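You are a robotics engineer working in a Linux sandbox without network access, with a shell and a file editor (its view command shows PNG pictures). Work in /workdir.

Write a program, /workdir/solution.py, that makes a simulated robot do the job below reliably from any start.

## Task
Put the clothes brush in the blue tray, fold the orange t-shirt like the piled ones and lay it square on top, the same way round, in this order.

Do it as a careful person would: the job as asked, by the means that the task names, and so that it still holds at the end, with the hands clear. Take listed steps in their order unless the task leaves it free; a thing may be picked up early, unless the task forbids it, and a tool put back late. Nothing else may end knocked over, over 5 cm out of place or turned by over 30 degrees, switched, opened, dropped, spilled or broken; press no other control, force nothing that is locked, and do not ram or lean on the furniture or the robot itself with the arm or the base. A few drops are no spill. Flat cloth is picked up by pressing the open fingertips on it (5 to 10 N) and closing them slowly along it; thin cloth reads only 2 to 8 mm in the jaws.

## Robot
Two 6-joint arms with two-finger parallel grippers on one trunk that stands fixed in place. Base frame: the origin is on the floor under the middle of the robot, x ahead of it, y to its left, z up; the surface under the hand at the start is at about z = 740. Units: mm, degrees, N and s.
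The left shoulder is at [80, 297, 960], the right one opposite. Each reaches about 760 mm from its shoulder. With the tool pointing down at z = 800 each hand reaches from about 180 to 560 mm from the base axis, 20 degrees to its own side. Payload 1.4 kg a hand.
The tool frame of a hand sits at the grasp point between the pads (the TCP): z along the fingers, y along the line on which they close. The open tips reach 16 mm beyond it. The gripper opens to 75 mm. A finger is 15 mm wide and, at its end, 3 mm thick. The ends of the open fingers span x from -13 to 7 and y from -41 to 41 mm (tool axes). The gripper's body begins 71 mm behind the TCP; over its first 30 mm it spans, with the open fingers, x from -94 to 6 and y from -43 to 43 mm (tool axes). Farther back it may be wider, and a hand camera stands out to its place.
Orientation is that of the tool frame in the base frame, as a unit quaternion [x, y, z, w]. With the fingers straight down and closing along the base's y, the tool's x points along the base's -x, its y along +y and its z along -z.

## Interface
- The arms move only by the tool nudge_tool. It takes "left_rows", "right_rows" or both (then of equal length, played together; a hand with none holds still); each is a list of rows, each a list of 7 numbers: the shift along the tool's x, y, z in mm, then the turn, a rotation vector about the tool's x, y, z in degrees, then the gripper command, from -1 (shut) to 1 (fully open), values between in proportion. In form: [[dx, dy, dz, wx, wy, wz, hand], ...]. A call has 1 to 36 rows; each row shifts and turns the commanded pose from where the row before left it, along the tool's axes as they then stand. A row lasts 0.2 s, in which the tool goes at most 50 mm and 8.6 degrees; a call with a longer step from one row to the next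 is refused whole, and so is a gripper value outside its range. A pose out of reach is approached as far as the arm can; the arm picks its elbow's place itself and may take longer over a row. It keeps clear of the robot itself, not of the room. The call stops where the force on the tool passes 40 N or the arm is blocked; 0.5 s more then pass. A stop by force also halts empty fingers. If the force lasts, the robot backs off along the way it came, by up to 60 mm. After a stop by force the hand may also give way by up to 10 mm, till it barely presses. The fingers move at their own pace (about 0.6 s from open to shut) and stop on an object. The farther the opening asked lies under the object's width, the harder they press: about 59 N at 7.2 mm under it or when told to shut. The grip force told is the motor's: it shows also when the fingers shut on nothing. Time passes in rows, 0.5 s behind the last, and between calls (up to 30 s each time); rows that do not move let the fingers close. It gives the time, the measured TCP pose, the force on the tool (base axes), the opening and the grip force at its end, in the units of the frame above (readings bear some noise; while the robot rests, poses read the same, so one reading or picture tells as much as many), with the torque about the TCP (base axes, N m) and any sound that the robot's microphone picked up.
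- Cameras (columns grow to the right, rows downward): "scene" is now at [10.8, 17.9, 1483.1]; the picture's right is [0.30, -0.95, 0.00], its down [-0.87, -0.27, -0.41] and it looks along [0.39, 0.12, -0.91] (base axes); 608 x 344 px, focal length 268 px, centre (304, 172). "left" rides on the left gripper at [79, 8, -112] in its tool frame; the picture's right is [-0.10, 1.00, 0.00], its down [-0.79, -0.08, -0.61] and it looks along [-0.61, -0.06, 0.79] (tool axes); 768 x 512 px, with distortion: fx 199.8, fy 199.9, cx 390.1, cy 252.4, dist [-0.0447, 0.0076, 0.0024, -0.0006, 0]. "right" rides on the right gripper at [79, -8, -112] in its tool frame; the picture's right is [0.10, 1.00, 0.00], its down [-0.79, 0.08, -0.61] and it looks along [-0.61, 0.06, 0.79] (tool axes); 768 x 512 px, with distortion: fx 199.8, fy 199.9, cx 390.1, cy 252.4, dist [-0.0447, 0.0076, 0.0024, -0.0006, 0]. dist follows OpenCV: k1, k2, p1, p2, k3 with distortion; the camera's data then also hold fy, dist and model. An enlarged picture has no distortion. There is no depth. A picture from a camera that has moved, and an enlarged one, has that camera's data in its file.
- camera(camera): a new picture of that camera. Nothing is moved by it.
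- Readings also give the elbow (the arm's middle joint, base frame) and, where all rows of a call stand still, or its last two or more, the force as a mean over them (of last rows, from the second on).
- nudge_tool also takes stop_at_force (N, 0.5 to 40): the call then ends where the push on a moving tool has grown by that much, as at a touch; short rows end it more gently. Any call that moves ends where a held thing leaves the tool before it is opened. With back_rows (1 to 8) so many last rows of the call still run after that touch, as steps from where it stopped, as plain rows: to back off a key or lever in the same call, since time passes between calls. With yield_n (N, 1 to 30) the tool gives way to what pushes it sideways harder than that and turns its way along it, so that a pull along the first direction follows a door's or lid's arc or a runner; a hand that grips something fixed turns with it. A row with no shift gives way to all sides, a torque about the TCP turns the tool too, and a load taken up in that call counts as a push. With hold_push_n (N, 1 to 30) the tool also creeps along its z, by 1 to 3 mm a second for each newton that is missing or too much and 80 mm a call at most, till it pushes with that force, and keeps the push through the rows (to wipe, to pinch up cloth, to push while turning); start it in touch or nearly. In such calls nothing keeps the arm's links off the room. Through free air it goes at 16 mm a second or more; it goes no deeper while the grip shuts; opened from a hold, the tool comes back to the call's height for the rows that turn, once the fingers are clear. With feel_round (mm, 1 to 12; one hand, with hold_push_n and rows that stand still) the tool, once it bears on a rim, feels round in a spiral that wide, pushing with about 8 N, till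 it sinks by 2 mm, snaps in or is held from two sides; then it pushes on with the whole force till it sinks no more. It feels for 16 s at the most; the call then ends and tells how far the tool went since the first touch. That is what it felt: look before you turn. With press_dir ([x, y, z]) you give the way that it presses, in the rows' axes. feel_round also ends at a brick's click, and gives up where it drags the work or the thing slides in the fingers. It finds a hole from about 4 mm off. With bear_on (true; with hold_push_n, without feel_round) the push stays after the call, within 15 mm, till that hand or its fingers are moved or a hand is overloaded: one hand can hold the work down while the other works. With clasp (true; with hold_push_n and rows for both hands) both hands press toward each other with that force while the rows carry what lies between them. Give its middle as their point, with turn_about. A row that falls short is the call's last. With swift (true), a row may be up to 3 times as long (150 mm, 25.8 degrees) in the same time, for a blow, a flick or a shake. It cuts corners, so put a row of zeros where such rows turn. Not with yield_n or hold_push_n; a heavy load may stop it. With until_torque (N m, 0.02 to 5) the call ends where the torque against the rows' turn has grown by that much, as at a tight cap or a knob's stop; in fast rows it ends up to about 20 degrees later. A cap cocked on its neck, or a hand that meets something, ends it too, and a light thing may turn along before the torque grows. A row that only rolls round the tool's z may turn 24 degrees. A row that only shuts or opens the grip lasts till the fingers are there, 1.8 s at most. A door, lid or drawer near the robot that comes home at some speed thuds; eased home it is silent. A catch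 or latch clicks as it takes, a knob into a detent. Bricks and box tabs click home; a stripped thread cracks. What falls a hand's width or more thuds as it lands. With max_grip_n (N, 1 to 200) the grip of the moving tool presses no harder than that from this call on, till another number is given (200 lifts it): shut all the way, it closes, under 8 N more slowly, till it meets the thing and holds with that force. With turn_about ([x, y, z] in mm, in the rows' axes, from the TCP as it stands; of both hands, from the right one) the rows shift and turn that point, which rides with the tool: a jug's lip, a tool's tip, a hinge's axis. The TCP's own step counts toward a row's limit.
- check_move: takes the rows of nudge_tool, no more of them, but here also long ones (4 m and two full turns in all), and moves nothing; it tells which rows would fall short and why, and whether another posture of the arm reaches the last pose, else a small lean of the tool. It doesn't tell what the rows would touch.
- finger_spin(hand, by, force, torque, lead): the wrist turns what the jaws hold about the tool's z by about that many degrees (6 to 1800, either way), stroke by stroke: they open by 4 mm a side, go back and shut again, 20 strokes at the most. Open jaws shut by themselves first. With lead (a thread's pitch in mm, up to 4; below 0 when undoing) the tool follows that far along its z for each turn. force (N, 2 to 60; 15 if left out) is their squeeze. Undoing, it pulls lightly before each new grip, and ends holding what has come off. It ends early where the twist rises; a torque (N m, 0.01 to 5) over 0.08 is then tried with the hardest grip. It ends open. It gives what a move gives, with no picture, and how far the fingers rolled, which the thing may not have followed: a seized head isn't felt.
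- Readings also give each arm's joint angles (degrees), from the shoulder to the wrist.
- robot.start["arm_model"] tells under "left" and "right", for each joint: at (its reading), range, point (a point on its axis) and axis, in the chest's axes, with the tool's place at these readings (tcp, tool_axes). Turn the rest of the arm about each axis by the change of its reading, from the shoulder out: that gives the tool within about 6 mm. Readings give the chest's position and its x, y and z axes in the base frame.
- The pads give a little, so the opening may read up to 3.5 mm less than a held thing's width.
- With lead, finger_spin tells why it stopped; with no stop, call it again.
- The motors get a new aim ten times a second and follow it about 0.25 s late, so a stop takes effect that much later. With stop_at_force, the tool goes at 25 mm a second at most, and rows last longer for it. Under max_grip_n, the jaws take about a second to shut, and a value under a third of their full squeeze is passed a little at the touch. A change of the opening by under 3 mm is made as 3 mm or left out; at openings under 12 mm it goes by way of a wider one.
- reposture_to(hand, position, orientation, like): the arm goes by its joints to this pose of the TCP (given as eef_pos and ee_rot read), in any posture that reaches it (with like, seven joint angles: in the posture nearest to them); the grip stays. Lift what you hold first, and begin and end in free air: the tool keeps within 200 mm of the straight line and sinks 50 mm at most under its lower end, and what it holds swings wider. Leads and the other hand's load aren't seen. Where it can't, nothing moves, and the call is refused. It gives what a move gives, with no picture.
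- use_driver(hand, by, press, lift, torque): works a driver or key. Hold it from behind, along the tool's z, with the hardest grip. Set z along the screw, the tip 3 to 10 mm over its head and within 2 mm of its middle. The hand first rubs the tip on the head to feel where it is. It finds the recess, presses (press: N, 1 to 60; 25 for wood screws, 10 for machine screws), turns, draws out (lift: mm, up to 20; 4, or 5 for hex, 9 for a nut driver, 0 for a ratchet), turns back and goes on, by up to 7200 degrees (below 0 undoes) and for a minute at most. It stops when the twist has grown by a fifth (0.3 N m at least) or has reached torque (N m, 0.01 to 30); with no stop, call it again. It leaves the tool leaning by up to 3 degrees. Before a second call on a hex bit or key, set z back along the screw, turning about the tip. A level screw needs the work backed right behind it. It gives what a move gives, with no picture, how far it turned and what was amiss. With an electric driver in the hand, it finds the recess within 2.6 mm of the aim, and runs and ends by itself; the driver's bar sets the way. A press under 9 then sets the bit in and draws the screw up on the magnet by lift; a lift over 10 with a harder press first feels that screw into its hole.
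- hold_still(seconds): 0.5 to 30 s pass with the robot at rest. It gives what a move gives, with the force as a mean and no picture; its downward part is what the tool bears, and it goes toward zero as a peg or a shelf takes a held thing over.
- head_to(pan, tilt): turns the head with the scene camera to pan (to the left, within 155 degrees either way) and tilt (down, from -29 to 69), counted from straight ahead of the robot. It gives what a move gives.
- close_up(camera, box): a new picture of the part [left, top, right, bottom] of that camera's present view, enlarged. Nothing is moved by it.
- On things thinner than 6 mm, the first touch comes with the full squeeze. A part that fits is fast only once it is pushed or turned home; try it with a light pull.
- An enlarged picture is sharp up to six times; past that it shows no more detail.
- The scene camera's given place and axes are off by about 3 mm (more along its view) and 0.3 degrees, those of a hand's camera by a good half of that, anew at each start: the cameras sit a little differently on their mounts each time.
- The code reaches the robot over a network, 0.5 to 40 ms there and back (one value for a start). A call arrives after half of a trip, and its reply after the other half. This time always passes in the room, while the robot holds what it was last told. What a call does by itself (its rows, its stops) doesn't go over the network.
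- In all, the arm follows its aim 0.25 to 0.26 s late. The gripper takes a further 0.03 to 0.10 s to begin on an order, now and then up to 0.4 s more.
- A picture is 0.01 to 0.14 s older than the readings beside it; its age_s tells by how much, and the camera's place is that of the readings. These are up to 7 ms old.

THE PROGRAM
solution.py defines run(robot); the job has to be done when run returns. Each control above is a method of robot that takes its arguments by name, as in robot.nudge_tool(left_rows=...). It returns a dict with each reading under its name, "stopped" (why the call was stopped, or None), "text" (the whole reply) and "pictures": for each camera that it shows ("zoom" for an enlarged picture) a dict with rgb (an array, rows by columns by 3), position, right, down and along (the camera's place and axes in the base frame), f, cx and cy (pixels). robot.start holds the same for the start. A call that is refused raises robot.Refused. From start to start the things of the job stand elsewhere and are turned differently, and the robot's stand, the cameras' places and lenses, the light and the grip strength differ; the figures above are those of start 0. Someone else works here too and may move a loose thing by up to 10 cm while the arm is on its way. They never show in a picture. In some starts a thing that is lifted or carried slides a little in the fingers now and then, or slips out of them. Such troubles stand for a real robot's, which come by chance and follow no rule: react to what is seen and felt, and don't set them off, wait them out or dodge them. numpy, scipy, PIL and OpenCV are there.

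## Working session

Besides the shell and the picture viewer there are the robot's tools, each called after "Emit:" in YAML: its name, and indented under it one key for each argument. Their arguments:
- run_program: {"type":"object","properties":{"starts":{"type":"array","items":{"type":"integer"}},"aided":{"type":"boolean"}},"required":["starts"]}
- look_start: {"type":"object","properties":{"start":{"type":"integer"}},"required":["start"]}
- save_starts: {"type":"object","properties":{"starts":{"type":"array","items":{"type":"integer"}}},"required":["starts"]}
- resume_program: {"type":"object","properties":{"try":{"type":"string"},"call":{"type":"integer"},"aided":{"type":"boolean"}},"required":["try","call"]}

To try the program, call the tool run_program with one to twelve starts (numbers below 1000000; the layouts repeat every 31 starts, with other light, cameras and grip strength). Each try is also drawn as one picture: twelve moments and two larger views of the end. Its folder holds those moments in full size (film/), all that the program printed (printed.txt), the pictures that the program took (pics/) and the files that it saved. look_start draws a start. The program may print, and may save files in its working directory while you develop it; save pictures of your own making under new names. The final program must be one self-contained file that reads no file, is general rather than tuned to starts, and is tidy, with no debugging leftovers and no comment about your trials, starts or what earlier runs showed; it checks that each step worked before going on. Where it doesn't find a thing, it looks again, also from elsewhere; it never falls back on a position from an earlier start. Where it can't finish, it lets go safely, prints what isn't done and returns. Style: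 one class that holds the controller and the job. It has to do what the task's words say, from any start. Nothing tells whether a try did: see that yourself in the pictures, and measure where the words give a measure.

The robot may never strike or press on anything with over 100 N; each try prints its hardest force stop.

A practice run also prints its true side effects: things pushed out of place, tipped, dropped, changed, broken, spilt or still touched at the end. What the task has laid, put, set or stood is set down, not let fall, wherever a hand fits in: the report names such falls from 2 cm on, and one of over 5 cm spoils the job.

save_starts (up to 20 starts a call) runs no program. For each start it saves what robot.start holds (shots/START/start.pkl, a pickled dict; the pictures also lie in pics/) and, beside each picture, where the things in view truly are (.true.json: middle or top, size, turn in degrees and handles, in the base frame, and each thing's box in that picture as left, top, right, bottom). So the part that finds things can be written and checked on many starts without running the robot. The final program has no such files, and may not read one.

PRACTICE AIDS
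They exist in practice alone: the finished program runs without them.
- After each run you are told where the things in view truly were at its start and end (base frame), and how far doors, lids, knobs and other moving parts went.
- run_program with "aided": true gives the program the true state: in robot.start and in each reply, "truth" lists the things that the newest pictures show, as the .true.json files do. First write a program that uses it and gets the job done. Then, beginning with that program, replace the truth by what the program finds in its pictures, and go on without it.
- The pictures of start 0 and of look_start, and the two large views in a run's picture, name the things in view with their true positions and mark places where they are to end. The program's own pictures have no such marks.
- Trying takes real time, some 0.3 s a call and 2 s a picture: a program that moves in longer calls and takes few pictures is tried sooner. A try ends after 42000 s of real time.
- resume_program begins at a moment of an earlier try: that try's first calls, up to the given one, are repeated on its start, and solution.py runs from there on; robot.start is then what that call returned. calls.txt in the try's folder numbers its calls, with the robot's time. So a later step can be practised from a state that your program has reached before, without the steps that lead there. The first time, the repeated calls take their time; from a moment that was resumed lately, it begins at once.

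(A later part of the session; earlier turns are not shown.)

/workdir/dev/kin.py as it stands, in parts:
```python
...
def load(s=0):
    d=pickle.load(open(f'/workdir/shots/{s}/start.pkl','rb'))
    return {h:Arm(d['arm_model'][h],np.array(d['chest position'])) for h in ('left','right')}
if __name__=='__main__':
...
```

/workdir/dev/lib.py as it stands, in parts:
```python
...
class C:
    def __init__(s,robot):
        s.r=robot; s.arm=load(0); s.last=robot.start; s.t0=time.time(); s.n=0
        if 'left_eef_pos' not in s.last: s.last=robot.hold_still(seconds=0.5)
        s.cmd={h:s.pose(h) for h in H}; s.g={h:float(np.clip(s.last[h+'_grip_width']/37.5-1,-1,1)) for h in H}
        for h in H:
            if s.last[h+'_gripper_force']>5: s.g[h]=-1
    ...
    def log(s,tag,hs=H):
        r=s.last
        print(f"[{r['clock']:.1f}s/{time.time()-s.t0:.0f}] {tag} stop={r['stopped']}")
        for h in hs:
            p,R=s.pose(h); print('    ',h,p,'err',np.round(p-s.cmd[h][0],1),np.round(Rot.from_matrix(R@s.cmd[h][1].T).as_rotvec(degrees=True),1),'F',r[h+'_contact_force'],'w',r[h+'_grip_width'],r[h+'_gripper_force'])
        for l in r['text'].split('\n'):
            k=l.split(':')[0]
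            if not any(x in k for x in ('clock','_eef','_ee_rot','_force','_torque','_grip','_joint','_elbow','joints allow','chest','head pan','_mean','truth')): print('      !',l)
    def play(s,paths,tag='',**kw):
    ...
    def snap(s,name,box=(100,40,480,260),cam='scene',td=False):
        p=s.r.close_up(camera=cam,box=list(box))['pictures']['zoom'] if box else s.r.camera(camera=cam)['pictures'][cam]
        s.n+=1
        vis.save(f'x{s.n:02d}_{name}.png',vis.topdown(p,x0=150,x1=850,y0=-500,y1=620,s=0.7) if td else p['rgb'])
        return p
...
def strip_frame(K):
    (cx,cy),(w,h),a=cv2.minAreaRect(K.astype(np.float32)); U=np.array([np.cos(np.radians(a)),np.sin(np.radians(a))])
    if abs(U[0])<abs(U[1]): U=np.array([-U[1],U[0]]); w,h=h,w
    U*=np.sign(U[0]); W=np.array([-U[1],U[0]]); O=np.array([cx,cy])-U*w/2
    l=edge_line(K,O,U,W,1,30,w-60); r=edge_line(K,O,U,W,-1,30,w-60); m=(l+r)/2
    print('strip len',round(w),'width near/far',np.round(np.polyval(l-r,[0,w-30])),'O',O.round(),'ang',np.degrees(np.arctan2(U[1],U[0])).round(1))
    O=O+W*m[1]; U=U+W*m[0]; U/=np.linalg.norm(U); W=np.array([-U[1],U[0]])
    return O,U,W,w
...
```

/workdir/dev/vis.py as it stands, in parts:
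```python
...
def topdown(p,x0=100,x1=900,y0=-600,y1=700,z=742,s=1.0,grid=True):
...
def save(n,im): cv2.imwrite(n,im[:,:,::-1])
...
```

View /workdir/dev/t.png

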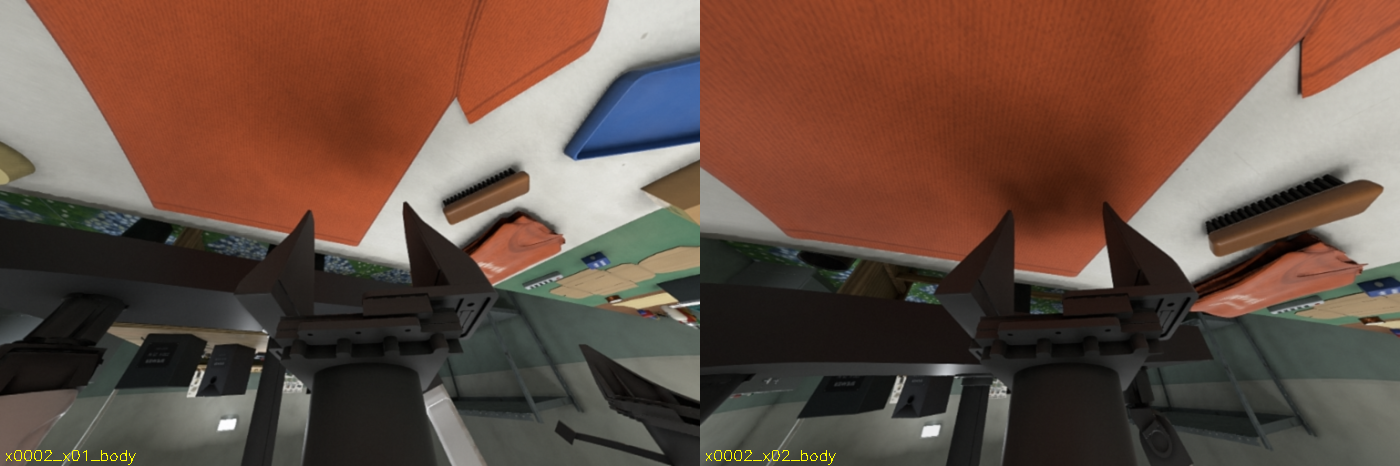

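```bash
cd /workdir; cat > dev/core.py <<'E'
import re
import cv2
import numpy as np
from scipy.spatial.transform import Rotation

HANDS = ("left", "right")
UP = np.array([0.0, 0.0, 1.0])
TABLE = 740.0
TIP = np.array([-3.0, 0.0, 16.0])
JOINTS = [0, 1, 3, 4, 5, 6]
STIFFNESS = np.array([80.0, 80.0, 80.0, 20.0, 20.0, 20.0])
# Balls that wrap a hand, in its tool frame: x, y, z, radius.
BALLS = np.array([[82, 0, -116, 26], [45, 0, -116, 12], [-3, 0, -10, 9], [-20, 0, -45, 24],
                  [-6, 31, -84, 15], [-6, -31, -84, 15], [-44, 31, -84, 15], [-44, -31, -84, 15],
                  [-82, 31, -84, 15], [-82, -31, -84, 15], [-44, 0, -110, 42], [-44, 0, -150, 34],
                  [-44, 0, -190, 42]], float)
SLAB_FRONT, SLAB_TOP = 171.0, 856.0
MAP_X, MAP_Y = (150, 880), (-680, 700)


class Halt(Exception):
    pass


def unit(v):
    return np.asarray(v, float) / np.linalg.norm(v)

def at_height(p, z):
    return np.array([p[0], p[1], z], float)

def left_of(d):
    return np.array([-d[1], d[0]])

def heading(d):
    return np.degrees(np.arctan2(d[1], d[0]))

def toward(degrees):
    return np.array([np.cos(np.radians(degrees)), np.sin(np.radians(degrees))])

def turn(axis, degrees):
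    return Rotation.from_rotvec(unit(axis) * np.radians(degrees)).as_matrix()

def lean(direction, degrees):
    return turn([direction[1], -direction[0], 0.0], degrees)

def facing(yaw, tilt=0.0):
    return lean(toward(yaw), tilt) @ turn(UP, yaw) @ np.diag([-1.0, 1.0, -1.0])

def rotvec(matrix):
    return Rotation.from_matrix(matrix).as_rotvec()

def blend(a, b, share):
    return a @ Rotation.from_rotvec(rotvec(a.T @ b) * share).as_matrix()


class Core:
    def __init__(self, robot, model=None):
        self.robot = robot
        self.state = robot.start
        self.arms = {h: self.read_arm((model or robot.start)["arm_model"][h], (model or robot.start)["chest position"]) for h in HANDS}
        self.aim, self.joints = {}, {}
        self.gap = {h: (0.0 if self.state[h + "_gripper_force"] > 5 else min(75.0, self.state[h + "_grip_width"])) for h in HANDS}
        for hand in HANDS:
            self.resync(hand)
        self.scene = None

    # ---------------------------------------------------------------- kinematics
    @staticmethod
    def read_arm(model, chest):
        axes = np.array([unit(model["axis"][j]) for j in JOINTS])
        limits = np.radians(np.array(model["range"])[JOINTS] + [4.0, -4.0])
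        limits[2, 0] = np.radians(34.0)
        return dict(zero=np.radians(np.array(model["at"])[JOINTS]), limits=limits, axes=axes,
                    cross=np.array([np.cross(np.eye(3), a) for a in axes]),
                    points=np.array(model["point"])[JOINTS] + chest, tcp=np.array(model["tcp"]) + chest,
                    tool=Rotation.from_matrix(np.array(model["tool_axes"]).T).as_matrix())

    def forward(self, hand, q):
        arm, q = self.arms[hand], np.atleast_2d(q)
        rot, shift, points = np.tile(np.eye(3), (len(q), 1, 1)), np.zeros((len(q), 3)), []
        for k, point, angle in zip(arm["cross"], arm["points"], (q - arm["zero"]).T):
            points.append(rot @ point + shift)
            rot = rot @ (np.eye(3) + np.sin(angle)[:, None, None] * k + (1 - np.cos(angle))[:, None, None] * (k @ k))
            shift = points[-1] - rot @ point
        return rot @ arm["tcp"] + shift, rot @ arm["tool"], np.stack(points, 1)

    def pose(self, hand, q):
        tcp, rot, _ = self.forward(hand, q)
        return tcp[0] + rot[0] @ TIP, rot[0]

    def balls(self, hand, q):
        tcp, rot, points = self.forward(hand, q)
        elbow, wrist = points[:, 2], points[:, 3]
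        arm = np.stack([points[:, 4], wrist, 0.7 * wrist + 0.3 * elbow, 0.35 * wrist + 0.65 * elbow], 1)
        centres = np.concatenate([tcp[:, None] + BALLS[:, :3] @ rot.transpose(0, 2, 1), arm], 1)
        return tcp + rot @ TIP, rot, centres, np.r_[BALLS[:, 3], 45.0, 48.0, 42.0, 42.0]

    def solve(self, goals, start, floor=TABLE, level=False, margin=0.0):
        """Joints that bring each hand's fingertips to its goal, turned as near as can be to the wish."""
        hands = list(goals)
        q = np.concatenate([start[h] for h in hands])
        before = q.copy()
        low, high = np.concatenate([self.arms[h]["limits"] for h in hands]).T
        idle = {h: self.balls(h, start[h])[2] for h in HANDS if h not in hands}

        def misfit(batch):
            terms, shapes = [(batch - before) * 0.3], dict(idle)
            terms.append(300 * (np.minimum(batch - low, 0) + np.maximum(batch - high, 0)))
            for i, hand in enumerate(hands):
                tip, rot, centres, radii = self.balls(hand, batch[:, 6 * i:6 * i + 6])
                shapes[hand] = centres
                terms += [tip - goals[hand][0], 6.0 * rotvec(rot @ goals[hand][1].T)]
                if level:
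                    terms.append(100.0 * rot[:, 2:, 1])
                x, y, z = centres.transpose(2, 0, 1)
                ahead, above = x - SLAB_FRONT, z - SLAB_TOP
                slab = np.hypot(np.maximum(ahead, 0), np.maximum(above, 0)) + np.minimum(np.maximum(ahead, above), 0)
                shoulder = np.sqrt((x - 65) ** 2 + (np.abs(y) - 300) ** 2 + np.maximum(z - 990, 0) ** 2) - 62
                ground = z - floor - 8
                ground[:, 2:4] = 100
                for room in (slab - margin, shoulder - margin, ground):
                    terms.append(np.minimum(room - radii, 0))
            apart = np.linalg.norm(shapes["left"][:, :, None] - shapes["right"][:, None], axis=-1)
            terms.append(np.minimum(apart - radii[:, None] - radii - 14 - margin, 0).reshape(len(batch), -1))
            return np.concatenate(terms, 1)

        probe, damping = np.vstack([np.zeros(len(q)), 1e-5 * np.eye(len(q))]), 1.0
        terms = misfit(q + probe)
        for _ in range(60):
            slope = (terms[1:] - terms[0]) / 1e-5
            step = -np.linalg.solve(slope @ slope.T + damping * np.eye(len(q)), slope @ terms[0])
            step *= min(1.0, 0.3 / max(np.abs(step).max(), 1e-9))
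            trial = misfit(q + step + probe)
            gain = terms[0] @ terms[0] - trial[0] @ trial[0]
            if gain > -0.0 or terms[0] @ terms[0] + 40 > trial[0] @ trial[0] and damping <= 1.0 and _ < 25:
                q, terms, damping = q + step, trial, max(damping / 4, 1.0)
            else:
                damping *= 8
            if np.abs(step).max() < 1e-3:
                break
        return {h: q[6 * i:6 * i + 6] for i, h in enumerate(hands)}

    def pressing(self, hand, q, force):
        """The joint aim that makes the soft arm press straight down with this force."""
        tcp = self.forward(hand, q + np.vstack([np.zeros(6), 1e-5 * np.eye(6)]))[0]
        return q - force * (tcp[1:, 2] - tcp[0, 2]) / 1e-2 / STIFFNESS

    # ---------------------------------------------------------------- motion
    def resync(self, hand):
        self.aim[hand] = (np.array(self.state[hand + "_eef_pos"], float),
                          Rotation.from_quat(self.state[hand + "_ee_rot"]).as_matrix())
        self.joints[hand] = np.radians(np.array(self.state[hand + "_joint angles"])[JOINTS])

    def plan(self, paths, start=None, **limits):
        """paths: for each hand a list of (fingertip place, wished orientation). Gives a list of joint sets."""
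        now, steps = dict(start or self.joints), []
        for goals in zip(*paths.values()):
            steps.append(self.solve(dict(zip(paths, goals)), now, **limits))
            now.update(steps[-1])
        return steps

    def rows_for(self, steps, gaps):
        aim, rows, ends = dict(self.aim), {h: [] for h in steps[0]}, []
        for step, gap in zip(steps, gaps):
            goal = {h: tuple(a[0] for a in self.forward(h, q)[:2]) for h, q in step.items()}
            parts = int(max(max(np.linalg.norm(p - aim[h][0]) / 49, np.linalg.norm(rotvec(aim[h][1].T @ r)) / 0.148)
                            for h, (p, r) in goal.items())) + 1
            for left in range(parts, 0, -1):
                for hand, (p, r) in goal.items():
                    p0, r0 = aim[hand]
                    aim[hand] = (p0 + (p - p0) / left, blend(r0, r, 1 / left))
                    grip = (self.gap[hand] if gap is None else gap) / 37.5 - 1
                    rows[hand].append([float(v) for v in np.r_[r0.T @ (aim[hand][0] - p0),
                                                               np.degrees(rotvec(r0.T @ aim[hand][1])), grip]])
                ends.append((dict(aim), step, gap))
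        return rows, ends

    def play(self, steps, gaps=None, **options):
        rows, ends = self.rows_for(steps, gaps if isinstance(gaps, list) else [gaps] * len(steps))
        for first in range(0, len(ends), 36):
            self.state = self.robot.nudge_tool(**{h + "_rows": r[first:first + 36] for h, r in rows.items()}, **options)
            aim, step, gap = ends[first:first + 36][-1]
            self.aim.update(aim)
            self.joints.update(step)
            if gap is not None:
                self.gap.update({h: gap for h in rows})
            self.played(list(rows))
            if self.state["stopped"] or "out of reach" in self.state["text"]:
                for hand in rows:
                    self.resync(hand)
                return False
        return True

    def played(self, hands):
        pass

    def line(self, goals, pace=30.0, start=None):
        """Straight paths from the present poses to these goals."""
        now = {h: self.pose(h, (start or self.joints)[h]) for h in goals}
        count = int(max(max(np.linalg.norm(goals[h][0] - now[h][0]) / pace,
                            np.linalg.norm(rotvec(now[h][1].T @ goals[h][1])) / 0.13) for h in goals)) + 1
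        return {h: [(now[h][0] + (goals[h][0] - now[h][0]) * s, blend(now[h][1], goals[h][1], s))
                    for s in np.arange(1, count + 1) / count] for h in goals}

    def transit(self, target, clear=TABLE + 110):
        """Steps of free hands to these joints, by a way that keeps the fingers high."""
        shares = np.linspace(0, 1, 41)
        ways = {h: self.forward(h, self.joints[h] + shares[:, None] * (q - self.joints[h]))[:2] for h, q in target.items()}
        paths = {}
        for hand, (tcp, rot) in ways.items():
            tips = tcp + rot @ TIP
            straight = tips[0] + shares[:, None] * (tips[-1] - tips[0])
            tips[:, :2] = np.where(straight[:, :1] > tips[:, :1], straight[:, :2], tips[:, :2])
            away = [np.linalg.norm(tips[:, :2] - tips[i, :2], axis=1) for i in (0, -1)]
            tips[:, 2] = np.maximum(straight[:, 2], np.minimum(clear, np.minimum(tips[0, 2] + away[0], tips[-1, 2] + away[1])))
            paths[hand] = (tips, rot)
        effort = np.max([np.maximum(np.linalg.norm(np.diff(t, axis=0), axis=1) / 42,
                                    np.linalg.norm(rotvec(r[:-1].transpose(0, 2, 1) @ r[1:]), axis=1) / 0.125)
                         for t, r in paths.values()], axis=0)
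        picks = np.nonzero(np.diff(np.floor(np.r_[0, np.cumsum(effort)])))[0] + 1
        return self.plan({h: [(t[i], r[i]) for i in picks if i < 40] for h, (t, r) in paths.items()}, margin=8.0) + [target]

    def rest_joints(self, hand):
        side = 1 if hand == "left" else -1
        seed = {h: self.arms[h]["zero"] for h in HANDS}
        return self.solve({hand: (np.array([310.0, side * 560.0, 945.0]), facing(side * 35, 10))}, seed)[hand]

    def reach(self, goals, **limits):
        """Joints for these goals, found from the middle of the joints' ranges."""
        seed = {h: self.rest[h] for h in HANDS}
        for hand, (tip, _) in goals.items():
            arm = self.arms[hand]
            now = arm["points"][3] - arm["points"][0]
            swing = np.radians(heading(tip - arm["points"][0]) - heading(now)) * arm["axes"][0, 2]
            seed[hand] = np.r_[arm["zero"][0] + swing, np.radians([45, 85, 40, 90, 0])]
        return self.solve(goals, seed, **limits)

    def park(self):
        away = {h: q for h, q in self.rest.items() if np.abs(q - self.joints[h]).max() > 0.05}
        if away:
            self.play(self.transit(away), 75.0)

    # ---------------------------------------------------------------- pictures
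    @staticmethod
    def project(picture, points):
        ray = np.asarray(points, float) - picture["position"]
        depth = ray @ picture["along"]
        return np.stack([picture["cx"] + picture["f"] * (ray @ picture["right"]) / depth,
                         picture["cy"] + picture["f"] * (ray @ picture["down"]) / depth], -1)

    def picture_of(self, x_range, y_range):
        if self.scene is None:
            self.scene = self.robot.camera(camera="scene")["pictures"]["scene"]
        pixels = self.project(self.scene, [[x, y, TABLE] for x in x_range for y in y_range])
        size = self.scene["rgb"].shape[1::-1]
        box = np.r_[np.clip(pixels.min(0), 0, size), np.clip(pixels.max(0), 0, size)]
        return self.robot.close_up(camera="scene", box=[float(v) for v in box])["pictures"]["zoom"]

    def from_above(self, picture, z):
        x, y = np.meshgrid(np.arange(*MAP_X), np.arange(*MAP_Y), indexing="ij")
        pixels = self.project(picture, np.stack([x, y, np.full(x.shape, z)], -1)).astype(np.float32) - 0.5
        view = cv2.remap(picture["rgb"], pixels[..., 0], pixels[..., 1], cv2.INTER_LINEAR).astype(np.float32)
        sample = view[50:650:5, 200:-200:5].reshape(-1, 3)
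        sample = sample[sample.max(1) > 0]
        bright = sample.min(1)
        return cv2.GaussianBlur(view / np.median(sample[bright >= np.percentile(bright, 75)], 0), (0, 0), 1.0)

    @staticmethod
    def outlines(mask, least):
        mask = cv2.morphologyEx(mask.astype(np.uint8), cv2.MORPH_OPEN, np.ones((3, 3), np.uint8))
        found = cv2.findContours(mask, cv2.RETR_EXTERNAL, cv2.CHAIN_APPROX_NONE)[0]
        found = sorted((c for c in found if cv2.contourArea(c) > least), key=cv2.contourArea, reverse=True)
        return [c[:, 0, ::-1] + np.array([MAP_X[0], MAP_Y[0]], float) for c in found]

    @staticmethod
    def orange(view):
        red, green, blue = view.transpose(2, 0, 1)
        return (green < 0.62 * red) & (blue < 0.46 * red) & (red > 0.15)
E
cat > dev/exp.py <<'E'
import os,time,pickle,builtins
from core import *
import vis
def print(*a):
    with open('log.txt','a') as f: builtins.print(*a,file=f)
def startno():
    import re
    return int(re.search(r'start(\d+)',os.getcwd())[1])
class X(Core):
    def __init__(s,robot):
        if 'left_eef_pos' not in robot.start: robot.start=robot.hold_still(seconds=0.5)
        Core.__init__(s,robot,None if 'arm_model' in robot.start else pickle.load(open('/workdir/shots/0/start.pkl','rb')))
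        s.rest={h:s.rest_joints(h) for h in HANDS}; s.n=0; s.t0=time.time(); s.tag=''
    def played(s,hs):
        r=s.state; o=f"[{r['clock']:.1f}/{time.time()-s.t0:.0f}] {s.tag} {r['stopped'] or ''}"
        for h in hs:
            p=np.array(r[h+'_eef_pos']); R=Rotation.from_quat(r[h+'_ee_rot']).as_matrix()
            o+=f" | {h[0]} tip{np.round(p+R@TIP).astype(int)} z{np.round(R[:,2],2)} err{np.round(p-s.aim[h][0]).astype(int)} F{np.round(r[h+'_contact_force']).astype(int)} w{r[h+'_grip_width']}/{r[h+'_gripper_force']:.0f}"
        print(o)
        for l in r['text'].split('\n'):
            k=l.split(':')[0]
            if not any(x in k for x in ('clock','_eef','_ee_rot','_force','_torque','_grip','_joint','_elbow','joints allow','chest','head pan','_mean','truth')): print('      !',l)
    def keep(s,name,im):
        s.n+=1; vis.save(f'x{s.n:02d}_{name}.png',im)
    def snap(s,name,cam='scene',box=((150,950),(-500,500))):
        s.keep(name,s.picture_of(*box)['rgb'] if cam=='scene' else s.robot.camera(camera=cam)['pictures'][cam]['rgb'])
    def look(s,name,z=745,box=(170,770,-300,450),rng=((180,800),(-560,560))):
        s.tag='park'; s.park(); p=s.picture_of(*rng)
        s.keep(name,vis.topdown(p,*box,z=z,s=1.0))
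        bs=s.outlines(s.orange(s.from_above(p,z)),20000); bs.sort(key=lambda b:-b[:,1].mean()); return bs
    def pinch(s,goals,gap=30,force=7,z=TABLE+1):
        goals={h:(at_height(p,z),R) for h,(p,R) in goals.items()}
        q=s.reach(goals,level=True); start={**s.joints,**q}
        got={h:s.pose(h,q[h]) for h in q}
        for h in q:
            e=np.linalg.norm(got[h][0]-goals[h][0])
            print('   pinch',h,goals[h][0].round(),'miss',e.round(1),'q',np.degrees(q[h]).round(),'dR',np.degrees(rotvec(got[h][1]@goals[h][1].T)).round())
        up=s.plan({h:[(p+UP*d,R) for d in (12,30,55)] for h,(p,R) in got.items()},start,level=True)
        press={h:s.pressing(h,q[h],force) for h in q}
        s.tag='over'; s.play(s.transit(up[-1]),gap)
        s.tag='down'; s.play([up[1],up[0],q,press,press])
        gaps=[float(g) for g in np.arange(gap-6,12,-6)]+[0.,0.]
        s.tag='close'; s.play([press]*len(gaps),gaps)
        s.joints.update(q); return got
    def release(s,hs,gap=25.,back=18,rise=10):
        now={h:s.pose(h,s.joints[h]) for h in hs}
        steps=[{h:s.joints[h] for h in hs}]*2+s.plan({h:[(p-R[:,2]*back*k+UP*rise*k,R) for k in (1,2,3,4)] for h,(p,R) in now.items()})
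        s.tag='open'; s.play(steps,gap)
    def fold_over(s,h,A,B,R0,roll=50,k=0.75,zend=14):
        p0,R0=s.pinch({h:(A,R0)})[h]
        if s.state[h+'_grip_width']<1: print('MISSED')
        L=np.linalg.norm(A-B)/2; n=int(L/14)+4; d=unit(A-B); path=[]
        for a in np.arange(1,n+1)/n:
            path.append((at_height(A+(B-A)*(1-np.cos(np.pi*a))/2,TABLE+4+zend*a+k*L*np.sin(np.pi*a)),lean(d,roll*a)@R0))
        s.tag='arc'; s.play(s.plan({h:path})); s.release([h])
def edge_pts(K,O,U,side,us):
    u=(K-O)@U; v=(K-O)@left_of(U); return np.array([side*np.max(side*v[np.abs(u-a)<2]) for a in us])
def flat_frame(K):
    a=K[np.argmax(K[:,1])]; b=K[np.argmin(K[:,1])]; W=unit(a-b); U=-left_of(W); O=(a+b)/2
    u=(K-O)@U; v=(K-O)@W; O=O+U*np.median(u[(u<u.min()+25)&(v<0)&(v>-150)])
    return O,U,W
def strip_frame(K,U0=np.array([1.,0])):
    (cx,cy),(w,h),a=cv2.minAreaRect(K.astype(np.float32)); U=toward(a)
    if abs(U@U0)<0.707: U=left_of(U); w,h=h,w
    U=U*np.sign(U@U0); W=left_of(U); O=np.array([cx,cy])-U*w/2
    us=np.linspace(25,w-45,9); l=edge_pts(K,O,U,1,us); r=edge_pts(K,O,U,-1,us); m=np.polyfit(us,(l+r)/2,1)
    O=O+W*m[1]; U=unit(U+W*m[0]); W=left_of(U)
    print('strip len',round(w),'widths',np.round(l-r),'O',O.round(),'ang',heading(U).round(1))
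    return O,U,W,w,float(np.mean(l-r))
def sides(c,hem_u=35,hem_extra=0,tip_extra=0):
    K=c.look('flat')[0]; O,U,W=flat_frame(K); ang=heading(U)
    for side in (1,-1):
        v=edge_pts(K,O,U,side,[hem_u])[0]; A=O+hem_u*U+(v-side*8)*W
        c.fold_over('left',A,A-side*W*(2*(182-8-107)+hem_extra),facing(ang,0))
        K=c.look('hem')[0]
        tip=K[np.argmax(side*K@W)]; A=tip-15*U-21*side*W
        c.fold_over('left',A,A-side*W*(2*(254-107)-20+tip_extra),facing(ang+side*20,20))
        K=c.look('sleeve')[0]
    return K
E
cat > solution.py <<'E'
import sys; sys.path.insert(0,'/workdir/dev')
from exp import *
def run(robot):
    c=X(robot); c.state=robot.head_to(pan=0,tilt=60)
    V=startno()//31
    K=sides(c,hem_u=(35,35,60,90)[V],hem_extra=(0,10,10,10)[V])
    O,U,W,L,w=strip_frame(K); ang=heading(U)
    v=w/2-25
    got=c.pinch({'left':(O+12*U+v*W,facing(ang-90,25)),'right':(O+12*U-v*W,facing(ang+90,25))})
    c.snap('pinched','left'); c.snap('pinched','right')
    def both(u,z,pitch=0): return {h:(at_height(O+u*U+s*v*W,TABLE+z),lean(U,pitch)@got[h][1]) for h,s in (('left',1),('right',-1))}
    c.tag='lift'
    c.play(c.plan(c.line(both(15,280),pace=20))); c.snap('lifted')
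E
python3 - <<'E'
import sys; sys.path.insert(0,'/workdir/dev')
from exp import *
import builtins
class R: start=pickle.load(open('/workdir/shots/3/start.pkl','rb'))
c=X(R())
for g in [{'left':(np.array([579,-107,741.]),facing(-17,20))},{'left':(np.array([230,300,741.]),facing(3,0))},{'left':(np.array([212,212,741.]),facing(-87,25)),'right':(np.array([220,42,741.]),facing(93,25))},{'left':(np.array([488,-330,1020.]),facing(-90,25)),'right':(np.array([488,-510,1020.]),facing(90,25))},{'left':(np.array([200,-330,800.]),facing(-90,25)),'right':(np.array([200,-510,800.]),facing(90,25))}]:
    t=time.time(); q=c.reach(g,level=g['left'][0][2]<750)
    for h in q: p,Rr=c.pose(h,q[h]); builtins.print(h,(p-g[h][0]).round(1),np.degrees(q[h]).round(),Rr[:,2].round(2),Rr[:,1].round(2),round(time.time()-t,3))
t=time.time(); builtins.print(len(c.transit(c.rest)),time.time()-t)
E
```

```text
left [-0.  0. -0.] [ 41.  80.  34.  27. 103.  15.] [ 0.61 -0.24 -0.75] [ 0.36  0.93 -0.  ] 0.003
left [0.  0.  0.1] [ -1.  20. 143.  24.  90.   2.] [-0.11 -0.01 -0.99] [-0.05  1.    0.  ] 0.003
left [ 0.3 -0.   0. ] [  8.  10. 160.  12.  56. -92.] [-0.1  -0.54 -0.83] [ 0.99 -0.17 -0.  ] 0.021
right [0. 0. 0.] [ 62.  31. 123.   4.  78. -29.] [-0.02  0.42 -0.91] [-1.   -0.05  0.  ] 0.021
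left [-0.2  0.2 -0.1] [ 55.  65.  34.  -2.  80. -25.] [ 0.42 -0.9  -0.12] [0.85 0.34 0.39] 0.036
right [-0.  0. -0.] [ -30.   34.   50.   84.   68. -114.] [ 0.36  0.22 -0.9 ] [-0.93  0.11 -0.35] 0.037
left [-0.1  0.3  0.6] [71. 74. 34. 37. 76. 43.] [-0.04 -0.61 -0.79] [ 0.52  0.67 -0.54] 0.018
right [ 0.  0. -0.] [ -49.   19.  124.   53.   89. -114.] [-0.16  0.21 -0.97] [-0.89  0.39  0.23] 0.019
12 0.029242277145385742
```

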